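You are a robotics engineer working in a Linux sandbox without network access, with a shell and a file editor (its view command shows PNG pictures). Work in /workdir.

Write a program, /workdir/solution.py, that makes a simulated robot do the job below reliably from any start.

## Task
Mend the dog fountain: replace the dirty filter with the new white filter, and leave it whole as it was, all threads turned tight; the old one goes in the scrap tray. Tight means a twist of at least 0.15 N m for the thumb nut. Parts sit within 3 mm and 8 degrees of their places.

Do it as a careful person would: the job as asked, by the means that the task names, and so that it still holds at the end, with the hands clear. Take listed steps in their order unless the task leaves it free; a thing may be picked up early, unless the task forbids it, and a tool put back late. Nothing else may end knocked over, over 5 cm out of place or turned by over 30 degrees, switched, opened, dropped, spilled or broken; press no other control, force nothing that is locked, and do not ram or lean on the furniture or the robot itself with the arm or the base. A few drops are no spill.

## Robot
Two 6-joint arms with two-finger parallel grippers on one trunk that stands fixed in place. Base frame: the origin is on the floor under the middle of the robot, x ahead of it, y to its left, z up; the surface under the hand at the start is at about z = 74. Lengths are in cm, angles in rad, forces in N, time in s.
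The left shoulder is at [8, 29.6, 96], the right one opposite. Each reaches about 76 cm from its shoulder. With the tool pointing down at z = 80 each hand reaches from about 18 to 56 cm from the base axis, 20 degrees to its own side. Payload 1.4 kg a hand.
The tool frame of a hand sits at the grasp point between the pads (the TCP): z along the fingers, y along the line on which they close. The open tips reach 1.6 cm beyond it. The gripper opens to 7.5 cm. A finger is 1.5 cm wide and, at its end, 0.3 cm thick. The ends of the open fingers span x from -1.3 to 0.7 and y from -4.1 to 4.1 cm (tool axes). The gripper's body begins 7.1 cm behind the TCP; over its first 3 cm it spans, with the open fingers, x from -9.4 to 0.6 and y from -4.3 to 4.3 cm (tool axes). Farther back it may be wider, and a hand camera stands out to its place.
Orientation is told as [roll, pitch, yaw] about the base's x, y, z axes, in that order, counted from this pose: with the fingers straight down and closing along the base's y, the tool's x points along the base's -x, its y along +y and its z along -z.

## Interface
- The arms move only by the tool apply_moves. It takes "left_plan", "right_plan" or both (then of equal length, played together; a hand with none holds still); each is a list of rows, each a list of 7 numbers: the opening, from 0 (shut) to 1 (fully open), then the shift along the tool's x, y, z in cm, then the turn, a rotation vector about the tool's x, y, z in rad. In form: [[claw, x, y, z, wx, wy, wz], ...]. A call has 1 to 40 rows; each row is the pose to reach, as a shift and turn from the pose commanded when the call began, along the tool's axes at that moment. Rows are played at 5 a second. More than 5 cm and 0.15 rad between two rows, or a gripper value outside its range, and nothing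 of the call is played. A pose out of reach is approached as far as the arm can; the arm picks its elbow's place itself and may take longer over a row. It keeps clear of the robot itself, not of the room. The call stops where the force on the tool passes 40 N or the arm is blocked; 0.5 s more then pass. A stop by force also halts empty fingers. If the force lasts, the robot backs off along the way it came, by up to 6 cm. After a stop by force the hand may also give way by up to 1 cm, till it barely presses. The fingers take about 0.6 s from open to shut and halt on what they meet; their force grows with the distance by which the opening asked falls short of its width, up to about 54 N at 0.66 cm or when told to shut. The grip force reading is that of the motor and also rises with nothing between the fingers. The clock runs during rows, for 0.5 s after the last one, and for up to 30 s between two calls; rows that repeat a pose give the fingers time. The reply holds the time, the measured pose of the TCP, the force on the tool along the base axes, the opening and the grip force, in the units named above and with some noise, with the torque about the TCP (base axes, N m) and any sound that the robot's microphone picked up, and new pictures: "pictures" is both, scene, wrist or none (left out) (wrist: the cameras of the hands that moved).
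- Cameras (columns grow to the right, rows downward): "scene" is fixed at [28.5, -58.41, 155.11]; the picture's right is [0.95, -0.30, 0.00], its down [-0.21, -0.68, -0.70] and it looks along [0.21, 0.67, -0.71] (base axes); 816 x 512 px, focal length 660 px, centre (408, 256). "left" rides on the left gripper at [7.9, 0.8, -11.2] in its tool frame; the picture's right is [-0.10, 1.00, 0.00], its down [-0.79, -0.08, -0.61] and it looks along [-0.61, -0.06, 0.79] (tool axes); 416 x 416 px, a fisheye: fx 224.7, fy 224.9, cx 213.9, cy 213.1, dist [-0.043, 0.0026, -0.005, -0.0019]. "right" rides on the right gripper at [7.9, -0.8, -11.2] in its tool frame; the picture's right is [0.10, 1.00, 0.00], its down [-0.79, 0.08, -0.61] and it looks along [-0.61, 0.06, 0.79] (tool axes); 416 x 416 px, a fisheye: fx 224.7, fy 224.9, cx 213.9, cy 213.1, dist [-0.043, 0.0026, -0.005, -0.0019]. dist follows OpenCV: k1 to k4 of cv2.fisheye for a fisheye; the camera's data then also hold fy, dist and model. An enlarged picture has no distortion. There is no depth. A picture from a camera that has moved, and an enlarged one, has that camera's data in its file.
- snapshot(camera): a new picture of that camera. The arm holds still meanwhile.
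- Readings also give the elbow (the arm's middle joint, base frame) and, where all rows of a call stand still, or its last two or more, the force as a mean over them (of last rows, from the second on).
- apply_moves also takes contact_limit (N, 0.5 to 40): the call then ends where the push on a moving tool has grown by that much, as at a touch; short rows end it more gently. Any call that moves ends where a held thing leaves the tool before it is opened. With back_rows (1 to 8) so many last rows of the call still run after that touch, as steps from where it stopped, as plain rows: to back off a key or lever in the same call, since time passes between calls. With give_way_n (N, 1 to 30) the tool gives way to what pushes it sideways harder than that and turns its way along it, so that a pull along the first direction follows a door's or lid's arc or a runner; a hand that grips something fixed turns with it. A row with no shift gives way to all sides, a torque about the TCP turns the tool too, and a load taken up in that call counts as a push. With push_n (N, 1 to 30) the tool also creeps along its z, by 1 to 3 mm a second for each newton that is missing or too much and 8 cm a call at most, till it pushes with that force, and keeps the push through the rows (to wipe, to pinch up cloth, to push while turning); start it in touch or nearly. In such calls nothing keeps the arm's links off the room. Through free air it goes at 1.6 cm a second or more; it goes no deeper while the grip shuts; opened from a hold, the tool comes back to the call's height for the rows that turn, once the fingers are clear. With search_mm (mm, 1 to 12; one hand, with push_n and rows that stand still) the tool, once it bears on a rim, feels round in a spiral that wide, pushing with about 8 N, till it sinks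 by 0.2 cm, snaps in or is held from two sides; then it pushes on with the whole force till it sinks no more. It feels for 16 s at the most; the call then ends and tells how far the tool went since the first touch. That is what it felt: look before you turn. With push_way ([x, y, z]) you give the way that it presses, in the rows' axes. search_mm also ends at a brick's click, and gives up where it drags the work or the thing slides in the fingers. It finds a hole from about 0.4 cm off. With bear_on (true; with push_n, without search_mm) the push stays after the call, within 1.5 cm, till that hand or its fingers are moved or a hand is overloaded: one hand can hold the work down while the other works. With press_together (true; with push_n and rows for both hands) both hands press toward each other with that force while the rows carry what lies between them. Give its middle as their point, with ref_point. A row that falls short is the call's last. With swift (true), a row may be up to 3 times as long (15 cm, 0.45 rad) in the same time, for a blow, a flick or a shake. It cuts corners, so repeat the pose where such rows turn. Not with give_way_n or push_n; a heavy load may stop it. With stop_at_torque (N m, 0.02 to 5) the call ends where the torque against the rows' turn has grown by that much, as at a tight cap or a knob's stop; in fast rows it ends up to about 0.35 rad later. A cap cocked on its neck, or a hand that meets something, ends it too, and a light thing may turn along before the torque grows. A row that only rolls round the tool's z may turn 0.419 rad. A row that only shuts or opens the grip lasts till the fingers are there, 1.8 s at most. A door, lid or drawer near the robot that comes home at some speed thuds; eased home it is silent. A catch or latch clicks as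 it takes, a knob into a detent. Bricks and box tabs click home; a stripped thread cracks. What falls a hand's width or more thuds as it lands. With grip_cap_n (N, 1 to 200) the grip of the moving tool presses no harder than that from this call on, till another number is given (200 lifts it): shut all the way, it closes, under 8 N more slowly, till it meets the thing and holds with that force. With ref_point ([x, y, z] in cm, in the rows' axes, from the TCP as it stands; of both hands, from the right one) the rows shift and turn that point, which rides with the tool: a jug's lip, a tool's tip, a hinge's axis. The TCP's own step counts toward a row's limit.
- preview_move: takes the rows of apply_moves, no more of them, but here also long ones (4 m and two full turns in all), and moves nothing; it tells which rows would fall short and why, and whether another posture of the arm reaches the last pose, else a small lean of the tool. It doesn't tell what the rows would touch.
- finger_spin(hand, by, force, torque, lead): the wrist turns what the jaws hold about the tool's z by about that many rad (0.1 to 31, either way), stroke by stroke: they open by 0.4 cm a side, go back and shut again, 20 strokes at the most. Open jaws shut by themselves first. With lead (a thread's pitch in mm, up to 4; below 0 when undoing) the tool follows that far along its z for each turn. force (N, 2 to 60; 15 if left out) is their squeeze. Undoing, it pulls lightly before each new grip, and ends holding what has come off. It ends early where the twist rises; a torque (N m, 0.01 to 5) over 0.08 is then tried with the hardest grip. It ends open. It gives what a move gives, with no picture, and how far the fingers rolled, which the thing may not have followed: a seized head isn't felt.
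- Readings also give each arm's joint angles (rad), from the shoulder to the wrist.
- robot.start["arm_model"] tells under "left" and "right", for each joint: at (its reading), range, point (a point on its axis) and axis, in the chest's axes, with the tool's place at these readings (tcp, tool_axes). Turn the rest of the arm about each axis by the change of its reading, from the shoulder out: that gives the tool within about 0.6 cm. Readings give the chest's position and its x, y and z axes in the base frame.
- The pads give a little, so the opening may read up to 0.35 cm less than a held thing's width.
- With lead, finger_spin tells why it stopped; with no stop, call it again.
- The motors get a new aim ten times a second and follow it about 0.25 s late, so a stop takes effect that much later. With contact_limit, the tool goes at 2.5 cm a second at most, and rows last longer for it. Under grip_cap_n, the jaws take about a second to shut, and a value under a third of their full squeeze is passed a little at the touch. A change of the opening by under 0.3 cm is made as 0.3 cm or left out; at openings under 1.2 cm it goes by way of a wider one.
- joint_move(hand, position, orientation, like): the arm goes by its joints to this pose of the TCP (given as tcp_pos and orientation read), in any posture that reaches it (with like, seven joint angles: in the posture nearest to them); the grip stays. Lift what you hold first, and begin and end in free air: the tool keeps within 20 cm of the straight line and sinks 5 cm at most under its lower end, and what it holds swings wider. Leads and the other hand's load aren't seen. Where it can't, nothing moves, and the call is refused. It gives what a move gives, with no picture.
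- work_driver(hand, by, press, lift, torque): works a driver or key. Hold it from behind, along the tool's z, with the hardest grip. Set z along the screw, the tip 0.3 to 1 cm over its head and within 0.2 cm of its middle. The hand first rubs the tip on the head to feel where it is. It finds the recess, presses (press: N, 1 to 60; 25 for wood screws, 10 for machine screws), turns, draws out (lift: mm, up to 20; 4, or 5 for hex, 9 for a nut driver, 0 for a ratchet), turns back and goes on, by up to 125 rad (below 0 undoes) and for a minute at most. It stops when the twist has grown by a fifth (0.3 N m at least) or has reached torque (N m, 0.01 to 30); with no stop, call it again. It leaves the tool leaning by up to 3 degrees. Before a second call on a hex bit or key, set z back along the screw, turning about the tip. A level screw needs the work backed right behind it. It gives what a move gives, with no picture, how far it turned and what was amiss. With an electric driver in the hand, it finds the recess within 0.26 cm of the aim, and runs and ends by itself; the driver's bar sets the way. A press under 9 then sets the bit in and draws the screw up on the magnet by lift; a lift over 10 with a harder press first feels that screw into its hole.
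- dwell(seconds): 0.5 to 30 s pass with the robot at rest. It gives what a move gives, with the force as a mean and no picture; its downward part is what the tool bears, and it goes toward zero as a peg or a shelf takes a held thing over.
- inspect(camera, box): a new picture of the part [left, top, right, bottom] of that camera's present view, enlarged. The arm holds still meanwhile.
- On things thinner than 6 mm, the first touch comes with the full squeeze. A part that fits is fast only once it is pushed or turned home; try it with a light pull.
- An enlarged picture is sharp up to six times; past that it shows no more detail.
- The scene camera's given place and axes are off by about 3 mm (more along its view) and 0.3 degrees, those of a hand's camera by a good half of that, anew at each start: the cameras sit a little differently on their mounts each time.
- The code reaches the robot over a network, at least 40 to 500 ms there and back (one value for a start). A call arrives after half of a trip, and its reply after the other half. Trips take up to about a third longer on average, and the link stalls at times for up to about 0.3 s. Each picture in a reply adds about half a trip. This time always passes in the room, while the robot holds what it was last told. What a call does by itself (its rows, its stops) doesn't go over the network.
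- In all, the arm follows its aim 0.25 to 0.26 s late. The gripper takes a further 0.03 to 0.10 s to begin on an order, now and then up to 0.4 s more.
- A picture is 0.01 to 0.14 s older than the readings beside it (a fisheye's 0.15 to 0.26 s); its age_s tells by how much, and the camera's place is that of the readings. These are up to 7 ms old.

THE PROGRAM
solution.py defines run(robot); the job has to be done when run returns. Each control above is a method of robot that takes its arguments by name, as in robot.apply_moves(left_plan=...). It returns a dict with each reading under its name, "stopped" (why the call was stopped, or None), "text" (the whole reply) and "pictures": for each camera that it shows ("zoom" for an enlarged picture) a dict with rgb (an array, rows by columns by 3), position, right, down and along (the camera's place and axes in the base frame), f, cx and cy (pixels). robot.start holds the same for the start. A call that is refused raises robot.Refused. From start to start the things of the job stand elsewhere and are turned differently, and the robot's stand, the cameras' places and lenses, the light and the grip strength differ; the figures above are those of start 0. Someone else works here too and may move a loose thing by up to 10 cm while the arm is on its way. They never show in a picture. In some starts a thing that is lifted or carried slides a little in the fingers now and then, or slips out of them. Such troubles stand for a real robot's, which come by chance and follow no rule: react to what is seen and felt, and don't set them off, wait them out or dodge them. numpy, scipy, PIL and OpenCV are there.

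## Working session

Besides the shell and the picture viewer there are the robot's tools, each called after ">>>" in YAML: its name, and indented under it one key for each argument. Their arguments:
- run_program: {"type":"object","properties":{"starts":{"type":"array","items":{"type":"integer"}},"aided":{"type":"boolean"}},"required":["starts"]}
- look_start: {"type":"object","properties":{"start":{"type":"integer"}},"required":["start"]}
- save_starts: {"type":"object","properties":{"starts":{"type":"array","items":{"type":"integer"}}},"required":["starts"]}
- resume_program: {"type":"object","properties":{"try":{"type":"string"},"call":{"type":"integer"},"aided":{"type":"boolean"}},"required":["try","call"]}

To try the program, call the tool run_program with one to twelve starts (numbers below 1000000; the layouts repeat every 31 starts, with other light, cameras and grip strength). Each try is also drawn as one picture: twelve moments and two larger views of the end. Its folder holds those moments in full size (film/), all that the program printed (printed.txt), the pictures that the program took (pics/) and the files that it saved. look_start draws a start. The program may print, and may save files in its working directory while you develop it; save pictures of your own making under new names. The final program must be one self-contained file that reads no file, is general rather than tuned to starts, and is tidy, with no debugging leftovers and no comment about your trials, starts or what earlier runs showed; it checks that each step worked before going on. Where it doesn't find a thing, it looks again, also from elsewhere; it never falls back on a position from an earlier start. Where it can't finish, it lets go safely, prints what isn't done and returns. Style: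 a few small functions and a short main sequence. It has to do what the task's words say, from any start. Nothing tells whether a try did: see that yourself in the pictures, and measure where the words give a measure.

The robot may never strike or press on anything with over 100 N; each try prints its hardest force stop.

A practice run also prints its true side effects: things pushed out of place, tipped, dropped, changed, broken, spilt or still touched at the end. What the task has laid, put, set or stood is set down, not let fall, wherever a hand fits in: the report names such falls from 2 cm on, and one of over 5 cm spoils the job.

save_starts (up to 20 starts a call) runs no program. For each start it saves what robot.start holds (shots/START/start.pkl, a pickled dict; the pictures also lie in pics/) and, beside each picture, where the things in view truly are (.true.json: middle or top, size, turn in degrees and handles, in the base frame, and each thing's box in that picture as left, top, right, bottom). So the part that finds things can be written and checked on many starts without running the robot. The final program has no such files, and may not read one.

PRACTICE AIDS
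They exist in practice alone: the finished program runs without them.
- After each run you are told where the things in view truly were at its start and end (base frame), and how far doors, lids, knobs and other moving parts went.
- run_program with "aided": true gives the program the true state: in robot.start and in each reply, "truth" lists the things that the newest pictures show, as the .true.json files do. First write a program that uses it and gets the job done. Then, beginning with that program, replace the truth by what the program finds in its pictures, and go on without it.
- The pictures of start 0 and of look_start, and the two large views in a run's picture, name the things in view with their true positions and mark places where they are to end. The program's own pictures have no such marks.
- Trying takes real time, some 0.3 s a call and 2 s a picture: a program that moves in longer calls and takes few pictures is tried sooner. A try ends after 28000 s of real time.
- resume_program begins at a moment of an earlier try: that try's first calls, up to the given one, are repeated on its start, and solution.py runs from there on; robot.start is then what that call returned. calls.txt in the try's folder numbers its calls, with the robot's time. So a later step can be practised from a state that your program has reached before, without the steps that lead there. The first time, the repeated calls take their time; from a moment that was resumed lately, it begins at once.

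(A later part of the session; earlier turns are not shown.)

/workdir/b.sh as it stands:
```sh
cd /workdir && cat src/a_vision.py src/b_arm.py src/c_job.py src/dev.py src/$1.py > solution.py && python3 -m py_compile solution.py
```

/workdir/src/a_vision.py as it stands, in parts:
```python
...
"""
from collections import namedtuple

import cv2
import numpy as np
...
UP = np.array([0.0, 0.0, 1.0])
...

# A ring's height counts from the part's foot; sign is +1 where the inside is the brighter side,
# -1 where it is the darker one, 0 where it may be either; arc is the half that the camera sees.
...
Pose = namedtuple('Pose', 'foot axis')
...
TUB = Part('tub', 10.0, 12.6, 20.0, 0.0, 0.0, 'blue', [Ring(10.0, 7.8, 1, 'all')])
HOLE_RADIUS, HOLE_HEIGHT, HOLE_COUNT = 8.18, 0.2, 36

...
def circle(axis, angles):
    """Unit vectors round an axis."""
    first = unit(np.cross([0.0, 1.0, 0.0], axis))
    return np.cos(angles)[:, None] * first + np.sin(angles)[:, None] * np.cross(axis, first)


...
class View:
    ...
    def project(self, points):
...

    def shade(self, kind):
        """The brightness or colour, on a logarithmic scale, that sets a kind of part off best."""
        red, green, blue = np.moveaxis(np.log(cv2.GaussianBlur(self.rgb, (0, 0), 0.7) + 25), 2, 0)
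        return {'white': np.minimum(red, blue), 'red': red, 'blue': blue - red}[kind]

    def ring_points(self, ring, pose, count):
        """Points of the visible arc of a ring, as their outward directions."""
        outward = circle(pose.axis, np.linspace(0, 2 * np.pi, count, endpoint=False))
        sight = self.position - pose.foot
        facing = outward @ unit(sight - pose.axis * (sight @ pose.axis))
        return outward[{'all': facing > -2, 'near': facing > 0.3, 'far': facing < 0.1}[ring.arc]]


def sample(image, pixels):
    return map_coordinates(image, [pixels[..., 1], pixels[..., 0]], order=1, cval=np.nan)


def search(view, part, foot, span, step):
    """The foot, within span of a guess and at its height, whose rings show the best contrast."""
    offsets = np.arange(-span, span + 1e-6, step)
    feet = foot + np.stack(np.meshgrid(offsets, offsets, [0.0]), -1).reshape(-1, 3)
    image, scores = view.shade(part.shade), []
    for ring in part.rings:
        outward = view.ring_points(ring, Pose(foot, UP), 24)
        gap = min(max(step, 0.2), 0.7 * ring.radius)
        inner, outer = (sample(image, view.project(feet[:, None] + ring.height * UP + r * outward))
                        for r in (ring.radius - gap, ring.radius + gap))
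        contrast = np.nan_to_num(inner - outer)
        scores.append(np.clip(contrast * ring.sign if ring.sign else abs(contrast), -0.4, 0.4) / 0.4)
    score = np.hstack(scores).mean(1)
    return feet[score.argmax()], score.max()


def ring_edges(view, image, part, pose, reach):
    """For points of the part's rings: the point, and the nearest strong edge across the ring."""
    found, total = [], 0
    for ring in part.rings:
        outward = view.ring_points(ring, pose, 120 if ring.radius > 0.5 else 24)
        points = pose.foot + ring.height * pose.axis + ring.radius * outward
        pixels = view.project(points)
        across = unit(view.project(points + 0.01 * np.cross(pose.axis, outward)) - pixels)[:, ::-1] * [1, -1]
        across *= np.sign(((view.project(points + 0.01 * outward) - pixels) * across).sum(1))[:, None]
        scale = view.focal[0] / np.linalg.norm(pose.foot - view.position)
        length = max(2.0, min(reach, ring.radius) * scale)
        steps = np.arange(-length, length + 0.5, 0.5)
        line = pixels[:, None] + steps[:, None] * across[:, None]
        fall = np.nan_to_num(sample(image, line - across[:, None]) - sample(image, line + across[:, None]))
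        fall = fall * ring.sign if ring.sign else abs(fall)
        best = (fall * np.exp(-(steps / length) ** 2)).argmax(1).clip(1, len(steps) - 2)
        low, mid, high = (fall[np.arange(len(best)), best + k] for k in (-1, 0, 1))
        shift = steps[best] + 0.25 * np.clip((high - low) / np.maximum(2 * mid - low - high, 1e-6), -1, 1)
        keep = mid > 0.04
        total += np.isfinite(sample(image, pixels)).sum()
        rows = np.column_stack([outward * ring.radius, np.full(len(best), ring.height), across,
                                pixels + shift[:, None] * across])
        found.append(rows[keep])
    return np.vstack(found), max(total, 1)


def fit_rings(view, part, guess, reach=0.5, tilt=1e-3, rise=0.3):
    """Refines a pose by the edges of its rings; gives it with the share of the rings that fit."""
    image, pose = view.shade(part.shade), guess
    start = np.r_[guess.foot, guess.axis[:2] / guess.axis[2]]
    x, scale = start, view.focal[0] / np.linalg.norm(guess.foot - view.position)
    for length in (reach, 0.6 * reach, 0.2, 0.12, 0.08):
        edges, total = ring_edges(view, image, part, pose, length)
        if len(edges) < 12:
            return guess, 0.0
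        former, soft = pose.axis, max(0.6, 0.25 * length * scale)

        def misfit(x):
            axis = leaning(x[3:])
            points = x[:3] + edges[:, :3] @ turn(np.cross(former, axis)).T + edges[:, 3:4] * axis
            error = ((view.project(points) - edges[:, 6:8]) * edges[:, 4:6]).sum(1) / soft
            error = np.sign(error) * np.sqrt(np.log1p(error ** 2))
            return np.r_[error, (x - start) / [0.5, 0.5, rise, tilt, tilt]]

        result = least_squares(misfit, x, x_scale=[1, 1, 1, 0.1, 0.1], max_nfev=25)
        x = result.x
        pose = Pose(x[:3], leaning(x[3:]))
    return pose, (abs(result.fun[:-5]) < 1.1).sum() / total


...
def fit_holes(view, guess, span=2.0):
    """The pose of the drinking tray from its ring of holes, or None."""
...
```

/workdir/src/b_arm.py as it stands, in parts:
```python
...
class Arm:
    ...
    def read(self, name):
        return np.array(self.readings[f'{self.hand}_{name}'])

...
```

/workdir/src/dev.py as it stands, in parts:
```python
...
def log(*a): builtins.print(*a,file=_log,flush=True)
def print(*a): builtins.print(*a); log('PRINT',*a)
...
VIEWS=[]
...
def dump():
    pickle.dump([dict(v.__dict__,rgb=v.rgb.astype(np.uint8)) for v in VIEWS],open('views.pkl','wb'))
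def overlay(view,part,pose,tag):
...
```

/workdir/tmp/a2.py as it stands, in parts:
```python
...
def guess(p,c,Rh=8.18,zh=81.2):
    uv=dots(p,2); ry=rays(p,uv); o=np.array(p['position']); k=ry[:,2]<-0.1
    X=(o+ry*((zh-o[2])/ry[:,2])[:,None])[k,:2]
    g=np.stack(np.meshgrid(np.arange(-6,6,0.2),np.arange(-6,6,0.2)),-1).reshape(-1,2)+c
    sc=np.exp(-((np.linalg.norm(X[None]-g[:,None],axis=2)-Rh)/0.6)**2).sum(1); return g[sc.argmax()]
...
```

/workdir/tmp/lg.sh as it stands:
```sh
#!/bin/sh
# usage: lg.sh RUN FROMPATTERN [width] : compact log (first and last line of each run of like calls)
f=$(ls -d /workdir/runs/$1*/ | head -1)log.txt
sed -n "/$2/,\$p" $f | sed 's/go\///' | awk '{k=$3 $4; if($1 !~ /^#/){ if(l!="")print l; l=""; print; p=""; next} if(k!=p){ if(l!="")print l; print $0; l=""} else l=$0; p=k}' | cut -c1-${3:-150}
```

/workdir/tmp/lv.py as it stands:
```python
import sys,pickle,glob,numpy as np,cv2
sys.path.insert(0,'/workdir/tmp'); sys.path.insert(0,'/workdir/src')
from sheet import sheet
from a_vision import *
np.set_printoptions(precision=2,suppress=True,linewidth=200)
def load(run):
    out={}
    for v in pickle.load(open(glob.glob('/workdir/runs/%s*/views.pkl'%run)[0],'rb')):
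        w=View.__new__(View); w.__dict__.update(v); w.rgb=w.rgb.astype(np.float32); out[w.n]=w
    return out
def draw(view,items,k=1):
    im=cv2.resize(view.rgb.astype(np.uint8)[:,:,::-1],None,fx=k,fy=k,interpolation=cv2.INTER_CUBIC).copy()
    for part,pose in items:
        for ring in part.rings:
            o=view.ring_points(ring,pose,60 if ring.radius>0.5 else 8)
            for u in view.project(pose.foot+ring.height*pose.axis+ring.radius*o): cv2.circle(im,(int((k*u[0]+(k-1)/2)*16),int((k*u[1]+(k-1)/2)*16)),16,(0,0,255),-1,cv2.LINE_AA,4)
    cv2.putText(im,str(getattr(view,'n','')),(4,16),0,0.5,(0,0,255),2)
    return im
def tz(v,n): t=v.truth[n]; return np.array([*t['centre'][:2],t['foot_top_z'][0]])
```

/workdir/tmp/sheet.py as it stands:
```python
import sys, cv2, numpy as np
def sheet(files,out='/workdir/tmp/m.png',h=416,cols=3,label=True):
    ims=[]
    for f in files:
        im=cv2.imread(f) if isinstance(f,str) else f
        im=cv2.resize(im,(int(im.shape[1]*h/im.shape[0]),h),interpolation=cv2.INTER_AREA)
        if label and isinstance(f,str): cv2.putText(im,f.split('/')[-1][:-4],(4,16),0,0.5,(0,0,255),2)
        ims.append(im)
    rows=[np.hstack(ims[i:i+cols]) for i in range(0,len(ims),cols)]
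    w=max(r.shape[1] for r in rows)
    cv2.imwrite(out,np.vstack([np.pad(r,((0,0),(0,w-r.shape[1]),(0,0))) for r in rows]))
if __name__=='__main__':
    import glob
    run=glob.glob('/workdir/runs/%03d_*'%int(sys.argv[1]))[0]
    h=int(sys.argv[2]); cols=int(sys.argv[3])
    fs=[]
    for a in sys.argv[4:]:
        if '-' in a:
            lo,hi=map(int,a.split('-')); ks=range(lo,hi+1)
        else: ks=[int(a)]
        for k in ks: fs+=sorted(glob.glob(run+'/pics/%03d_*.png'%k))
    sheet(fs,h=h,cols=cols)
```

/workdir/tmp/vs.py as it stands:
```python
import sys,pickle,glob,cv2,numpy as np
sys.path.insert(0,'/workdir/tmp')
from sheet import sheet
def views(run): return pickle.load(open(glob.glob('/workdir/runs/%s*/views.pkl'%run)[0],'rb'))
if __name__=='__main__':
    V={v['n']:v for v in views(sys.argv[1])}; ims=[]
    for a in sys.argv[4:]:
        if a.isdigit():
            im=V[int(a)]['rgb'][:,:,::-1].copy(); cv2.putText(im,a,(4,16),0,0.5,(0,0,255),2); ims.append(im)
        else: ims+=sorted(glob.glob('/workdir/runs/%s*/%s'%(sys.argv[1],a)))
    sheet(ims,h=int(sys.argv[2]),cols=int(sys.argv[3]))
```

```bash
cd /workdir/tmp; cat > q.py <<'E'
from lv import *
V=load('020')
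for n,v in V.items():
    print(n,v.hand[0][0],'Z' if v.dist is None else 'w',v.hand[1].round(1),end=' | ')
E
python3 q.py; echo; ./lg.sh 020 'leave_nut' 140 | grep -v set_claw | head -50
```

```text
3 l w [48.3 19.9 97. ] | 6 l w [56.5 18.  92.7] | 8 l w [56.5 18.  92.7] | 12 l w [57.3 18.  91.7] | 17 l w [56.9 18.2 89.3] | 19 l Z [56.9 18.2 89.3] | 29 l w [48.5 19.9 91.3] | 32 r w [38.3  6.9 92.1] | 35 r w [41.5 10.5 88.9] | 37 r w [41.5 10.5 88.9] | 48 l w [48.5 19.8 91.4] | 53 l w [49.7 19.8 89.2] | 55 l Z [49.7 19.8 89.2] | 81 l w [49.9 19.8 91.7] | 85 l w [49.7 19.6 86.2] | 87 l Z [49.6 19.6 86.2] | 112 l w [49.7 19.6 84.2] | 117 l w [49.7 19.7 84.2] | 145 l Z [49.8 19.7 82. ] | 153 l Z [50.  19.4 82. ] | 161 l Z [50.1 19.3 82. ] | 169 l Z [50.  19.  82.1] | 177 l Z [49.7 18.9 82. ] | 185 l Z [50.2 19.1 82. ] | 193 l Z [49.8 19.2 82. ] | 201 l Z [50.  19.3 82. ] | 209 l Z [49.7 19.1 82. ] | 217 l Z [50.6 19.2 82. ] | 225 l Z [49.7 19.8 82. ] | 233 l Z [49.8 19.3 82.1] | 241 l Z [49.7 19.4 81.9] | 249 l Z [49.7 19.4 82. ] | 259 l w [49.6 19.6 90.9] | 264 l w [50.  19.2 84.6] | 266 l Z [50.  19.2 84.6] | 273 l Z [50.2 19.1 90.9] | 286 l w [50.1 19.1 91.3] | 292 l w [50.3 19.3 82.2] | 294 l Z [50.3 19.3 82.2] | 303 l Z [50.3 19.3 91. ] | 318 r w [35.8  8.4 86.1] | 321 r Z [35.5  8.5 80.1] | 
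  #253 t338 l unscrew_nut/leave_nut/move [49.49 19.59 84.34] [ -0.   -0.3 -12.7] F [-0.7 -0.5 -1.7] Tz 0.01 w 6.51  
  #254 t340 l unscrew_nut/leave_nut/move [49.1  19.65 84.86] [ -0.4 -24.2 -12.8] F [ 0.5 -0.2 -3. ] Tz 0.03 w 6.51  
  #256 t344 l take_off/travel/lift [49.56 19.57 90.92] [ -0.3 -25.2 -13. ] F [ 0.3  0.2 -3.6] Tz 0.01 w 4.9  
  #257 t345 l take_off/travel/move [49.54 19.57 90.94] [ -0.3 -25.2 -13. ] F [-0.1 -0.4 -2. ] Tz 0.02 w 4.9  
  #261 t349 l take_off/grip/move [49.83 19.29 84.61] [  0.4 -25.1 -13.6] F [-0.5  0.4  2.3] Tz 0.05 w 4.9  
  #262 t350 l take_off/grip/move [49.98 19.22 84.61] [  0.4 -25.3 -13.6] F [-5.1  1.3 -0.1] Tz 0.04 w 4.9  
  #267 t353 l take_off/grip/lower [50.   19.23 84.25] [  0.4 -25.1 -13.6] F [-1.1 -0.6  0.9] Tz 0.01 w 4.9  
  #269 t355 l take_off/grip/lower [50.06 19.21 83.18] [  0.4 -25.1 -13.6] F [0.1 0.4 1.4] Tz 0.05 w 4.9  
  #271 t361 l take_off [50.22 19.11 90.87] [  0.3 -25.1 -13.6] F [ 1.4 -0.5 -2.5] Tz 0.04 w 3.4  
HELD thumb nut Pose(foot=array([50.23, 19.05, 89.52]), axis=array([-0., -0.,  1.])) (Pose(foot=array([49.59, 19.27, 89.68]), axis=array([-0.
  #274 t366 l put/travel [33.8  22.35 91.06] [  0.2 -24.9 -15.5] F [ 4.3 -0.3  1.3] Tz -0.04 w 3.4  
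  #275 t368 l put/travel/move [33.73 22.42 76.4 ] [  0.2 -24.9 -15.2] F [-0.2  0.3  1.2] Tz 0.01 w 3.4  
  #276 t369 l put/lower [33.73 22.46 76.05] [  0.2 -24.7 -15.2] F [-2.4  0.4  2.5] Tz 0.04 w 3.4  
  #279 t372 l put/lower [33.94 22.4  75.3 ] [  0.2 -24.8 -15. ] F [-7.   1.  15.4] Tz -0.02 w 3.4  
  #280 t373 l put/release [33.98 22.37 75.33] [  0.2 -24.9 -15.2] F [-1.7  0.2  6.7] Tz -0.01 w 3.4  
  #282 t378 l put/lift [34.17 22.24 91.01] [  0.2 -25.5 -15.3] F [ 0.8  1.7 -2.2] Tz -0.01 w 4.9  
  #284 t382 l take_off/travel/move [50.07 19.1  91.36] [  0.3 -25.9 -13.7] F [-6.2  1.3 -0.7] Tz 0.02 w 6.21  
  #288 t387 l take_off/grip/move [49.82 19.47 82.12] [  0.5 -25.1 -13.4] F [-0.6  0.1  2.7] Tz 0.04 w 6.21  
  #290 t389 l take_off/grip/move [50.31 19.33 82.21] [  0.5 -25.6 -13.4] F [-4.6  0.1  0. ] Tz 0.02 w 6.21  
  #295 t392 l take_off/grip/lower [50.11 19.37 81.78] [  0.5 -25.2 -13.4] F [1.3 0.3 1.8] Tz 0.02 w 6.21  
  #299 t396 l take_off/grip/lower [50.19 19.36 79.89] [  0.6 -25.2 -13.4] F [0.4 0.4 2.2] Tz 0.01 w 6.21  
  #301 t403 l take_off [50.3  19.33 90.94] [  0.2 -25.1 -13.4] F [-0.3  0.  -3.4] Tz 0.03 w 4.89  
HELD dirty filter Pose(foot=array([50.19, 19.37, 88.68]), axis=array([ 0., -0.,  1.])) (Pose(foot=array([49.45, 19.53, 89.18]), axis=array([
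  #304 t407 l put/travel [35.47  8.62 91.04] [  0.1 -24.5 -36.2] F [ 5.  -2.2 -0.2] Tz -0.05 w 4.89  
  #305 t410 l put/travel/move [35.53  8.53 77.37] [  0.  -24.9 -35.9] F [-0.7 -0.3  2.5] Tz -0.03 w 4.89  
  #306 t411 l put/lower [35.58  8.59 76.92] [  0.1 -24.8 -35.8] F [-1.9  0.   2.6] Tz 0.0 w 4.89  
  #309 t414 l put/lower [35.86  8.58 76.32] [ -0.1 -25.  -35.5] F [-3.8  2.7  9.7] Tz 0.01 w 4.89  
  #310 t415 l put/release [35.89  8.56 76.35] [ -0.1 -25.  -35.5] F [-4.1  1.7  4.9] Tz 0.03 w 4.89  
  #312 t420 l put/lift [35.98  8.43 90.92] [ -0.  -25.2 -35.8] F [ 0.3 -0.1 -2.8] Tz -0.06 w 6.19  
  #313 t423 l rest/travel/move [29.98 25.53 98.17] [  0.2 -25.8 -10.3] F [ 1.1 -0.6 -0.1] Tz 0.04 w 6.19  
  #315 t430 r pick/travel [35.98  8.58 91.68] [ -0.1 -25.7  51.8] F [-3.4 -5.5 -1.9] Tz -0.07 w 6.17  
  #316 t431 r pick/travel/move [35.75  8.35 86.15] [ -0.1 -24.9  51.9] F [ 0.2 -0.2  0.8] Tz -0.05 w 6.17  
  #319 t434 r pick/move [35.45  8.5  80.19] [ -0.1 -24.9  52.2] F [ 0.1 -0.9  2.2] Tz -0.02 w 6.17  
```

```bash
cd /workdir; python3 tmp/vs.py 020 400 4 19 55 87 259 264 266 273 292 294 303 318 321; grep HELD runs/020_start0/log.txt
```

```text
HELD thumb nut Pose(foot=array([50.23, 19.05, 89.52]), axis=array([-0., -0.,  1.])) (Pose(foot=array([49.59, 19.27, 89.68]), axis=array([-0.14,  0.06,  0.99])), np.float64(0.42857142857142855))
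HELD dirty filter Pose(foot=array([50.19, 19.37, 88.68]), axis=array([ 0., -0.,  1.])) (Pose(foot=array([49.45, 19.53, 89.18]), axis=array([-0.04,  0.01,  1.  ])), np.float64(0.7678571428571429))
```

View /workdir/tmp/m.png

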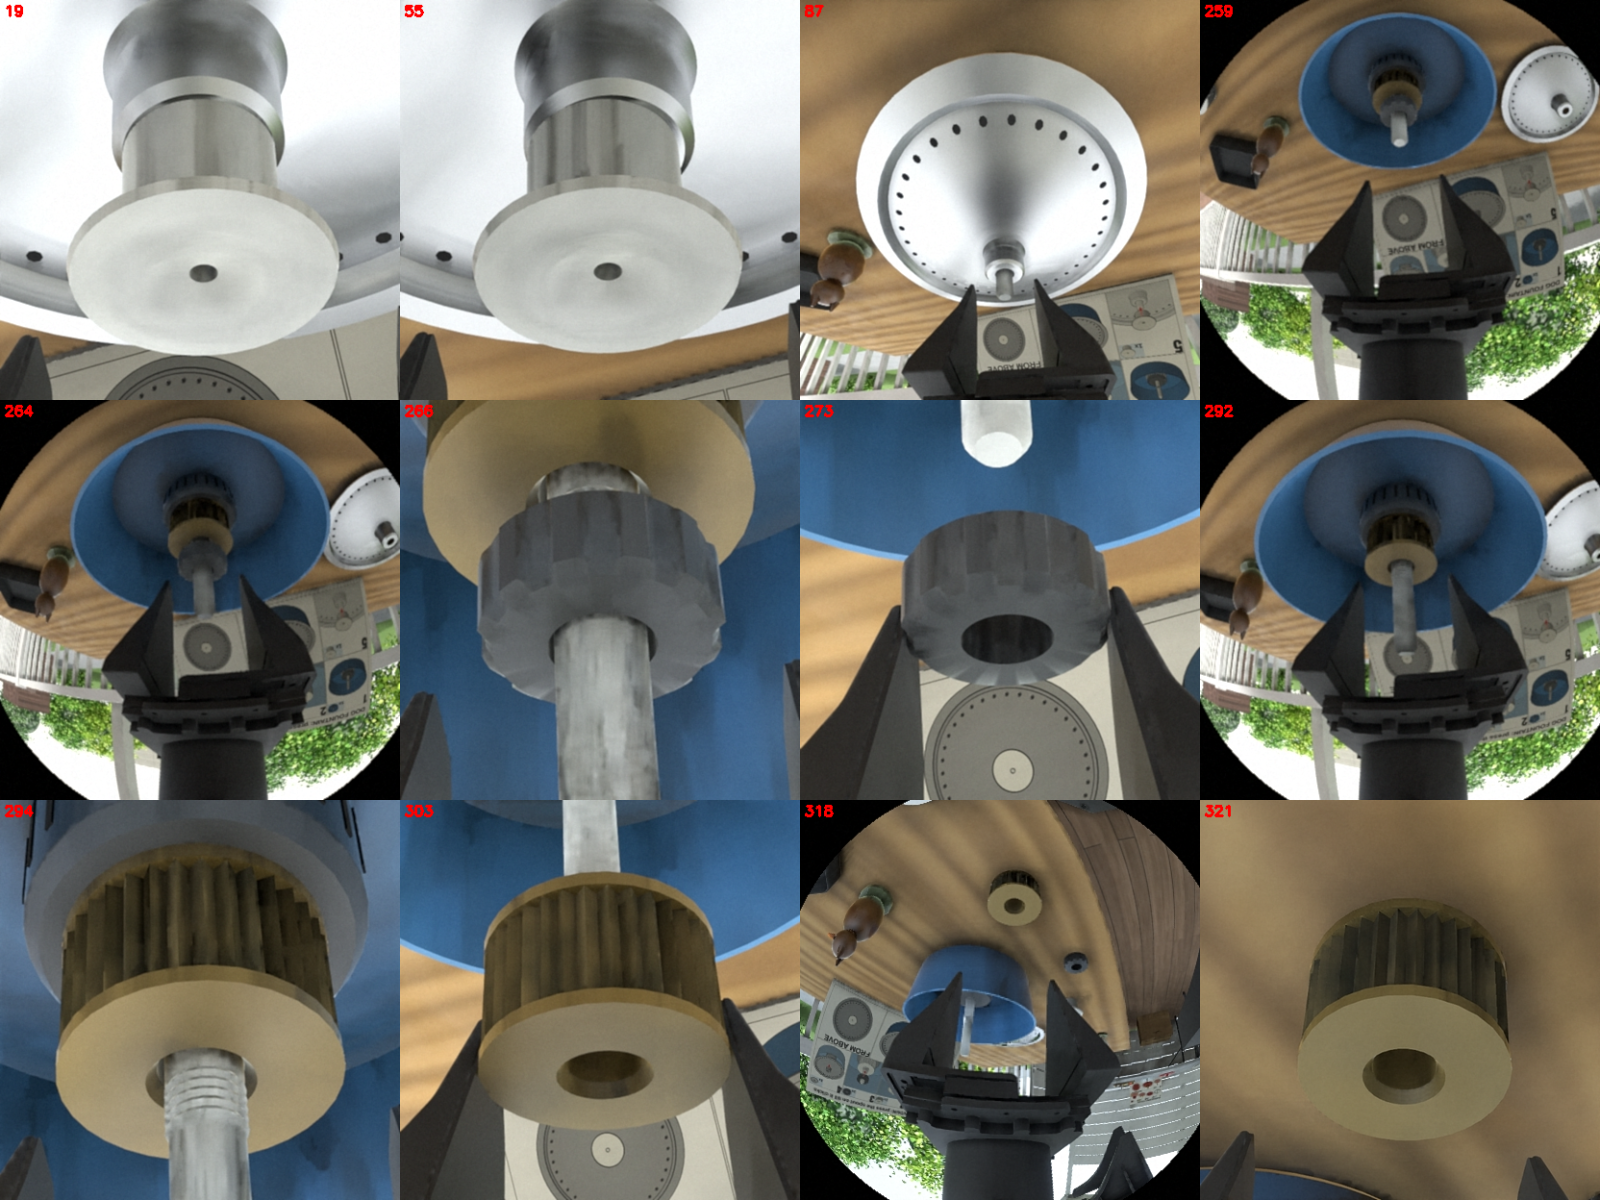

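```bash
cd /workdir/tmp; cat > q.py <<'E'
from lv import *
V=load('020')
for n in (112,117,259,264,286,292):
    v=V[n]; g=np.r_[tz(v,'tub')[:2]+[0.3,0],74]
    p,q=fit_rings(v,TUB,Pose(g,UP),reach=1.0,tilt=0.05)
    print(n,'hand',v.hand[1],'rim',p.foot+7.8*p.axis,'axis',np.degrees(p.axis[:2]),'q %.2f'%q,'true',tz(v,'tub'))
for n in (6,8,12,17,29,48,53,81,85):
    v=V[n]; g=np.r_[tz(v,'tub')[:2]+[0.3,0],81]
    p=fit_holes(v,Pose(g,UP))
    print(n,'hand',v.hand[1],'foot',p.foot,'axis',np.degrees(p.axis[:2]),'true',tz(v,'tub'))
v=V[259]; print((v.position-v.hand[1])@v.hand[2]+[0,0,0.9])
E
python3 q.py
```

```text
112 hand [49.7  19.64 84.15] rim [49.68 19.74 82.38] axis [-0.34 -0.82] q 0.83 true [49.2 19.7 74. ]
117 hand [49.71 19.66 84.2 ] rim [49.68 19.71 81.84] axis [ 0.14 -0.24] q 0.85 true [49.2 19.7 74. ]
259 hand [49.55 19.56 90.95] rim [50.08 19.03 81.26] axis [0.14 0.8 ] q 1.00 true [49.5 19.2 74. ]
264 hand [49.98 19.22 84.61] rim [50.04 19.11 81.71] axis [0.14 0.11] q 0.89 true [49.5 19.2 74. ]
286 hand [50.05 19.11 91.35] rim [50.11 19.34 81.71] axis [0.26 0.16] q 1.00 true [49.5 19.2 74. ]
292 hand [50.32 19.33 82.21] rim [50.09 19.28 81.78] axis [ 0.24 -0.12] q 0.84 true [49.5 19.2 74. ]
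6 hand [56.51 17.96 92.72] foot [56.05 17.93 80.24] axis [ 3.94 -0.17] true [56.4 17.9 74. ]
8 hand [56.52 17.96 92.72] foot [56.08 18.   80.03] axis [ 3.93 -0.14] true [56.4 17.9 74. ]
12 hand [57.25 18.02 91.72] foot [57.01 18.08 81.06] axis [-0.04 -0.1 ] true [56.4 17.9 74. ]
17 hand [56.93 18.2  89.31] foot [56.95 18.   81.  ] axis [-0.06 -0.05] true [56.4 17.9 74. ]
29 hand [48.45 19.85 91.27] foot [49.75 19.64 81.05] axis [ 0.02 -0.11] true [49.2 19.6 74. ]
48 hand [48.49 19.84 91.42] foot [49.8  19.81 80.98] axis [0.08 0.01] true [49.2 19.6 74. ]
53 hand [49.71 19.84 89.21] foot [49.87 19.92 80.93] axis [-0.04 -0.03] true [49.2 19.6 74. ]
81 hand [49.93 19.79 91.69] foot [49.79 19.66 80.95] axis [0.02 0.02] true [49.2 19.7 74. ]
85 hand [49.66 19.63 86.24] foot [49.75 19.71 80.98] axis [-0.12 -0.19] true [49.2 19.7 74. ]
[  7.9    0.81 -11.11]
```

```bash
cd /workdir/tmp; cat >> lv.py <<'E'
def rect(v,centre,half=3.0,px=400,rings=()):
    g=(np.arange(px)-px/2+0.5)*2*half/px
    X,Y=np.meshgrid(g,g)
    P=np.stack([centre[0]+Y,centre[1]+X,np.full_like(X,centre[2])],-1)
    uv=v.project(P).astype(np.float32)
    im=cv2.remap(v.rgb.astype(np.uint8)[:,:,::-1],uv[...,0],uv[...,1],cv2.INTER_CUBIC)
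    for r in rings:
        for a in np.arange(0,6.28,0.2): cv2.circle(im,(int((px/2-0.5+r*np.cos(a)*px/2/half)*16),int((px/2-0.5+r*np.sin(a)*px/2/half)*16)),14,(0,0,255),-1,cv2.LINE_AA,4)
    return im
E
cat > q.py <<'E'
from lv import *
V=load('020')
ims=[rect(V[294],[50.09,19.28,80.6-0.02],rings=(0.9,2.4,2.5)),
rect(V[266],[50.04,19.11,83.15-0.09],rings=(0.675,1.7)),
rect(V[55],[49.87,19.92,87.6-0.07],rings=(0.19,2.3)),
rect(V[273],[50.2,19.1,90.85],rings=(0.675,1.7)),
rect(V[303],[50.2,19.33,91.65],rings=(0.9,2.5)),
rect(V[321],[35.45,8.5,77],rings=(0.9,2.5))]
sheet(ims,h=500,cols=3)
E
python3 q.py
```

```text
(no output)
```

View /workdir/tmp/m.png

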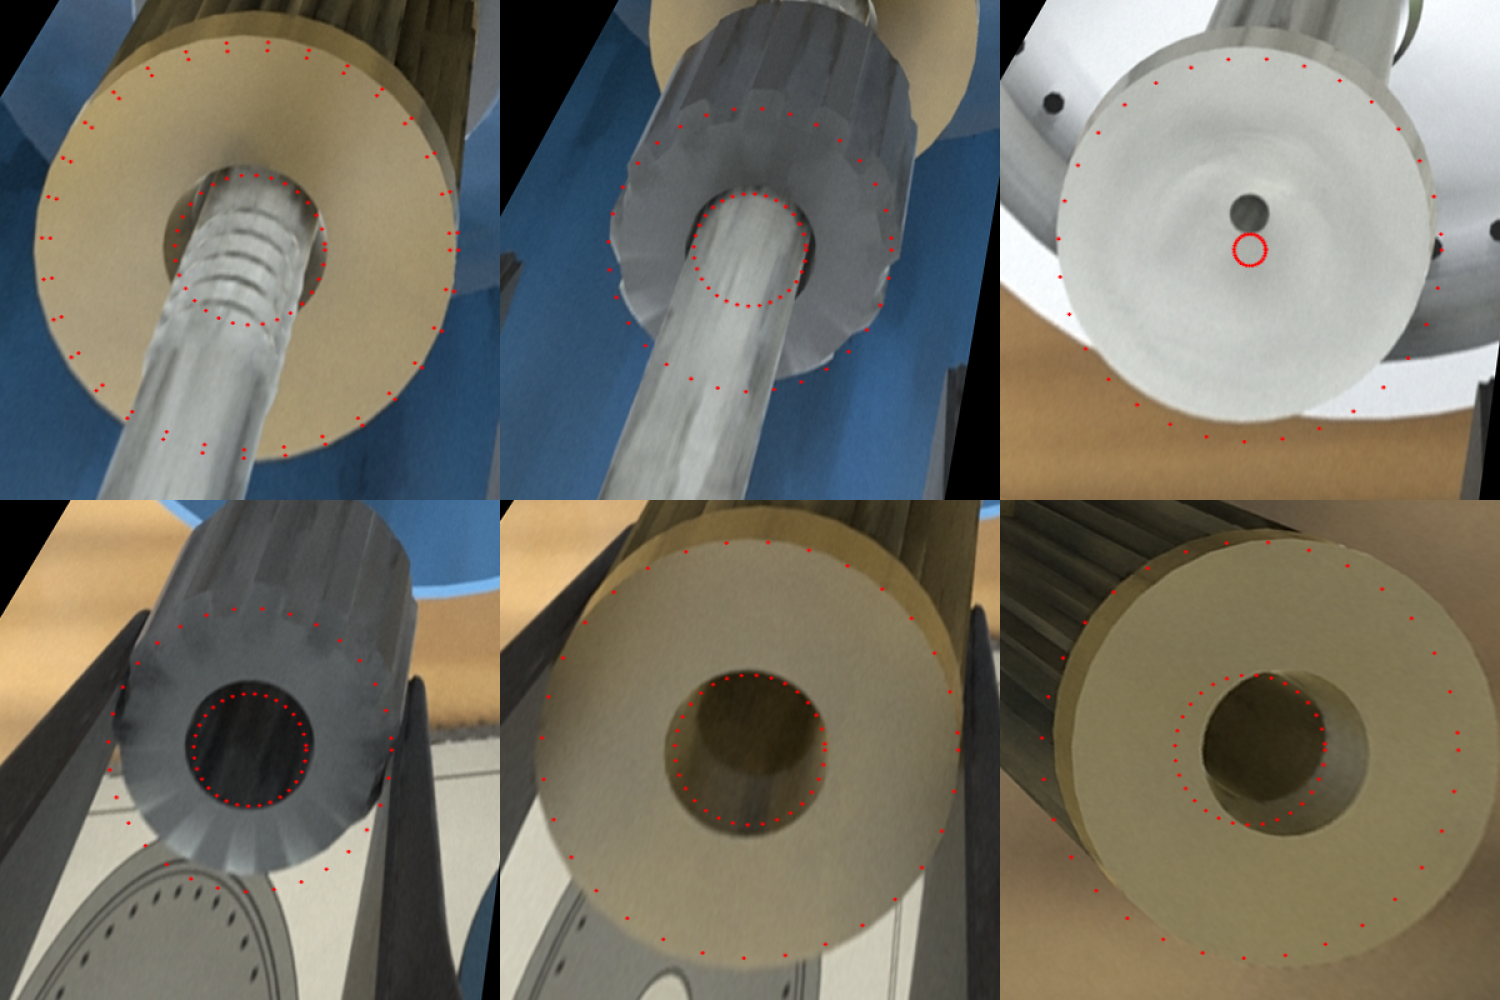

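```bash
cd /workdir; python3 - <<'E'
s=open('src/a_vision.py').read()
a=s.index("# A ring's height counts"); b=s.index("HOLE_RADIUS, HOLE_HEIGHT")
s=s[:a]+'''# A ring's height counts from the part's foot. Its sign is +1 where the inside is the brighter side
# in the given shade, -1 where it is the darker one, 0 for either; arc is the half that is seen.
Ring = namedtuple('Ring', 'radius height shade sign arc')
Part = namedtuple('Part', 'name radius height width grip_height seat rings')
Pose = namedtuple('Pose', 'foot axis')

FILTER_HOLE = Ring(0.98, 3.0, 'red', -1, 'all')
SPOUT = Part('spout', 2.3, 3.05, 4.4, 3.0, 10.55,
             [Ring(2.27, 2.95, 'white', 0, 'far'), Ring(2.3, 2.78, 'white', 0, 'near'),
              Ring(0.23, 2.8, 'white', -1, 'all')])
TRAY = Part('drinking tray', 10.4, 3.5, 3.1, 3.15, 7.0, [Ring(10.4, 1.15, 'white', 1, 'all')])
NUT = Part('thumb nut', 1.75, 1.35, 3.3, 1.4, 6.6,
           [Ring(1.7, 1.2, 'blue', 0, 'far'), Ring(1.75, 0.0, 'blue', 0, 'near'), Ring(0.77, 1.35, 'red', -1, 'all')])
OLD_FILTER = Part('dirty filter', 2.55, 3.0, 4.8, 2.3, 3.6,
                  [Ring(2.55, 2.78, 'red', 1, 'near'), Ring(2.55, 0.2, 'red', -1, 'near'), FILTER_HOLE])
NEW_FILTER = Part('white filter', 2.55, 3.0, 4.8, 2.3, 3.6,
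                  [Ring(2.55, 3.0, 'white', 1, 'far'), Ring(2.55, 2.78, 'white', 1, 'near'), FILTER_HOLE])
TUB = Part('tub', 10.0, 12.6, 20.0, 0.0, 0.0, [Ring(10.0, 7.8, 'blue', 1, 'all')])
'''+s[b:]
s=s.replace('''    def shade(self, kind):
        """The brightness or colour, on a logarithmic scale, that sets a kind of part off best."""
        red, green, blue = np.moveaxis(np.log(cv2.GaussianBlur(self.rgb, (0, 0), 0.7) + 25), 2, 0)
        return {'white': np.minimum(red, blue), 'red': red, 'blue': blue - red}[kind]
''','''    @cached_property
    def shades(self):
        """Brightness and colour on a logarithmic scale."""
        red, _, blue = np.moveaxis(np.log(cv2.GaussianBlur(self.rgb, (0, 0), 0.7) + 25), 2, 0)
        return {'white': np.minimum(red, blue), 'red': red, 'blue': blue - red}
''')
s=s.replace("from collections import namedtuple\n","from collections import namedtuple\nfrom functools import cached_property\n")
s=s.replace("    image, scores = view.shade(part.shade), []\n","    scores = []\n")
s=s.replace("inner, outer = (sample(image, view.project(feet[:, None] + ring.height * UP + r * outward))","inner, outer = (sample(view.shades[ring.shade], view.project(feet[:, None] + ring.height * UP + r * outward))")
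s=s.replace("def ring_edges(view, image, part, pose, reach):","def ring_edges(view, part, pose, reach):")
s=s.replace("        outward = view.ring_points(ring, pose, 120 if ring.radius > 0.5 else 24)\n","        image, outward = view.shades[ring.shade], view.ring_points(ring, pose, 120 if ring.radius > 0.5 else 24)\n")
s=s.replace("    image, pose = view.shade(part.shade), guess\n    start = np.r_[guess.foot, guess.axis[:2] / guess.axis[2]]","    pose, start = guess, np.r_[guess.foot, guess.axis[:2] / guess.axis[2]]")
s=s.replace("ring_edges(view, image, part, pose, length)","ring_edges(view, part, pose, length)")
open('src/a_vision.py','w').write(s)
s=open('src/dev.py').read()
s=s.replace("[dict(v.__dict__,rgb=v.rgb.astype(np.uint8)) for v in VIEWS]","[dict({k:x for k,x in v.__dict__.items() if k!='shades'},rgb=v.rgb.astype(np.uint8)) for v in VIEWS]")
open('src/dev.py','w').write(s)
E
cd tmp; cat > q.py <<'E'
from lv import *
V=load('020'); ims=[]
for n,part,g,k in ((294,OLD_FILTER,[50.09,19.28,77.6],{}),(303,OLD_FILTER,[50.19,19.37,88.68],dict(tilt=0.1)),(321,OLD_FILTER,[35.6,8.9,74],{}),(318,OLD_FILTER,[35.6,8.9,74],{}),
  (273,NUT,[50.23,19.05,89.52],dict(tilt=0.1)),(266,NUT,[50.04,19.11,81.75],{}),(318,NUT,[34.5,22.5,74],{}),(55,SPOUT,[49.87,19.92,84.48],{}),(19,SPOUT,[56.95,18,84.55],{})):
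    v=V[n]; g=np.array(g,float)
    f,sc=search(v,part,g,1.5,0.1)
    p,q=fit_rings(v,part,Pose(f,UP),**k)
    print(n,part.name,'g',g,'search',f-g,'%.2f'%sc,'fit',p.foot-g,np.degrees(p.axis[:2]),'q %.2f'%q)
    ims.append(draw(v,[(part,p)]))
sheet(ims,h=400,cols=5)
E
python3 q.py; cd ..; sh b.sh t5
```

```text
294 dirty filter g [50.09 19.28 77.6 ] search [-0.1  0.   0. ] 0.58 fit [ 0.45 -0.22 -0.44] [-0.   -0.01] q 0.44
303 dirty filter g [50.19 19.37 88.68] search [0.1 0.  0. ] 0.85 fit [ 0.25 -0.13 -0.07] [-2.58  0.48] q 0.80
321 dirty filter g [35.6  8.9 74. ] search [-0.1  0.   0. ] 0.91 fit [-0.14 -0.01  0.05] [-0.05 -0.12] q 0.72
318 dirty filter g [35.6  8.9 74. ] search [-0.1 -0.1  0. ] 0.99 fit [-0.03 -0.08 -0.12] [0.02 0.02] q 1.00
273 thumb nut g [50.23 19.05 89.52] search [0.  0.1 0. ] 0.79 fit [ 0.3  -0.08 -0.24] [-2.02  0.84] q 0.91
266 thumb nut g [50.04 19.11 81.75] search [-0.3  0.1  0. ] 0.32 fit [ 0.04 -0.    0.  ] [-0.03  0.01] q 0.40
318 thumb nut g [34.5 22.5 74. ] search [-0.6  0.5  0. ] 0.79 fit [-0.36  1.75 -1.02] [-0.  0.] q 1.00
55 spout g [49.87 19.92 84.48] search [-0.2  0.   0. ] 0.85 fit [-0.15 -0.09  0.05] [-0.07  0.  ] q 0.87
19 spout g [56.95 18.   84.55] search [-0.1 -0.1  0. ] 0.83 fit [-0.07  0.02  0.03] [-0.07  0.01] q 0.89
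```

>>> run_program:
  starts: [0]
  aided: true

```text
start 0: the program crashed; ended at 949 s after 707 calls; force stops 0; side effects: none; picture: runs/021_start0/film.png
truly, at the start (base frame, cm): fountain tub middle [56.4, 17.9, 80.3], turned -123.0 degrees; white filter middle [33.4, -6.8, 75.5], turned 62.0 degrees; steel drinking tray middle [56.4, 17.9, 82.7], turned -123.0 degrees; fountain spout middle [56.4, 17.9, 86.1], turned -123.0 degrees; scrap top [48.8, -15.4, 74.4], turned -51.0 degrees; china owl middle [48.5, -1.0, 78.6], turned -79.0 degrees; scrap tray middle [48.8, -15.4, 75.5], turned -51.0 degrees; china duck middle [36.5, 56.9, 77.6], turned -86.0 degrees
truly, at the end (base frame, cm): fountain tub middle [51.2, 18.8, 80.3], turned -128.0 degrees; white filter middle [51.3, 18.8, 79.1], turned 67.0 degrees; steel drinking tray middle [58.7, 42.8, 75.7], turned -101.0 degrees; thumb nut middle [51.2, 18.8, 81.3], turned 87.0 degrees; fountain spout middle [38.1, 33.7, 75.5], turned -103.0 degrees; dirty filter middle [48.1, -15.6, 75.9], turned -154.0 degrees; scrap top [48.8, -15.4, 74.4], turned -51.0 degrees; china duck middle [36.5, 56.9, 77.6], turned -86.0 degrees; scrap tray middle [48.8, -15.4, 75.5], turned -51.0 degrees; fountain leaflet middle [83.5, 22.3, 87.3], turned -86.0 degrees; china owl middle [48.5, -1.0, 78.6], turned -79.0 degrees
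Traceback (most recent call last):
  File "solution.py", line 735, in run
    try: go(robot)
         ~~^^^^^^^
  File "solution.py", line 754, in go
    pick(L,TRAY,park[TRAY.name]); put_on(b,TRAY); release(L,TRAY)
    ~~~~^^^^^^^^^^^^^^^^^^^^^^^^
  File "solution.py", line 501, in pick
    grip(arm, part, np.r_[pose.foot[:2], TABLE], axes)
    ~~~~^^^^^^^^^^^^^^^^^^^^^^^^^^^^^^^^^^^^^^^^^^^^^^
  File "solution.py", line 480, in grip
    raise Trouble(f'the {part.name} was not caught')
<run_path>.Trouble: the drinking tray was not caught
```

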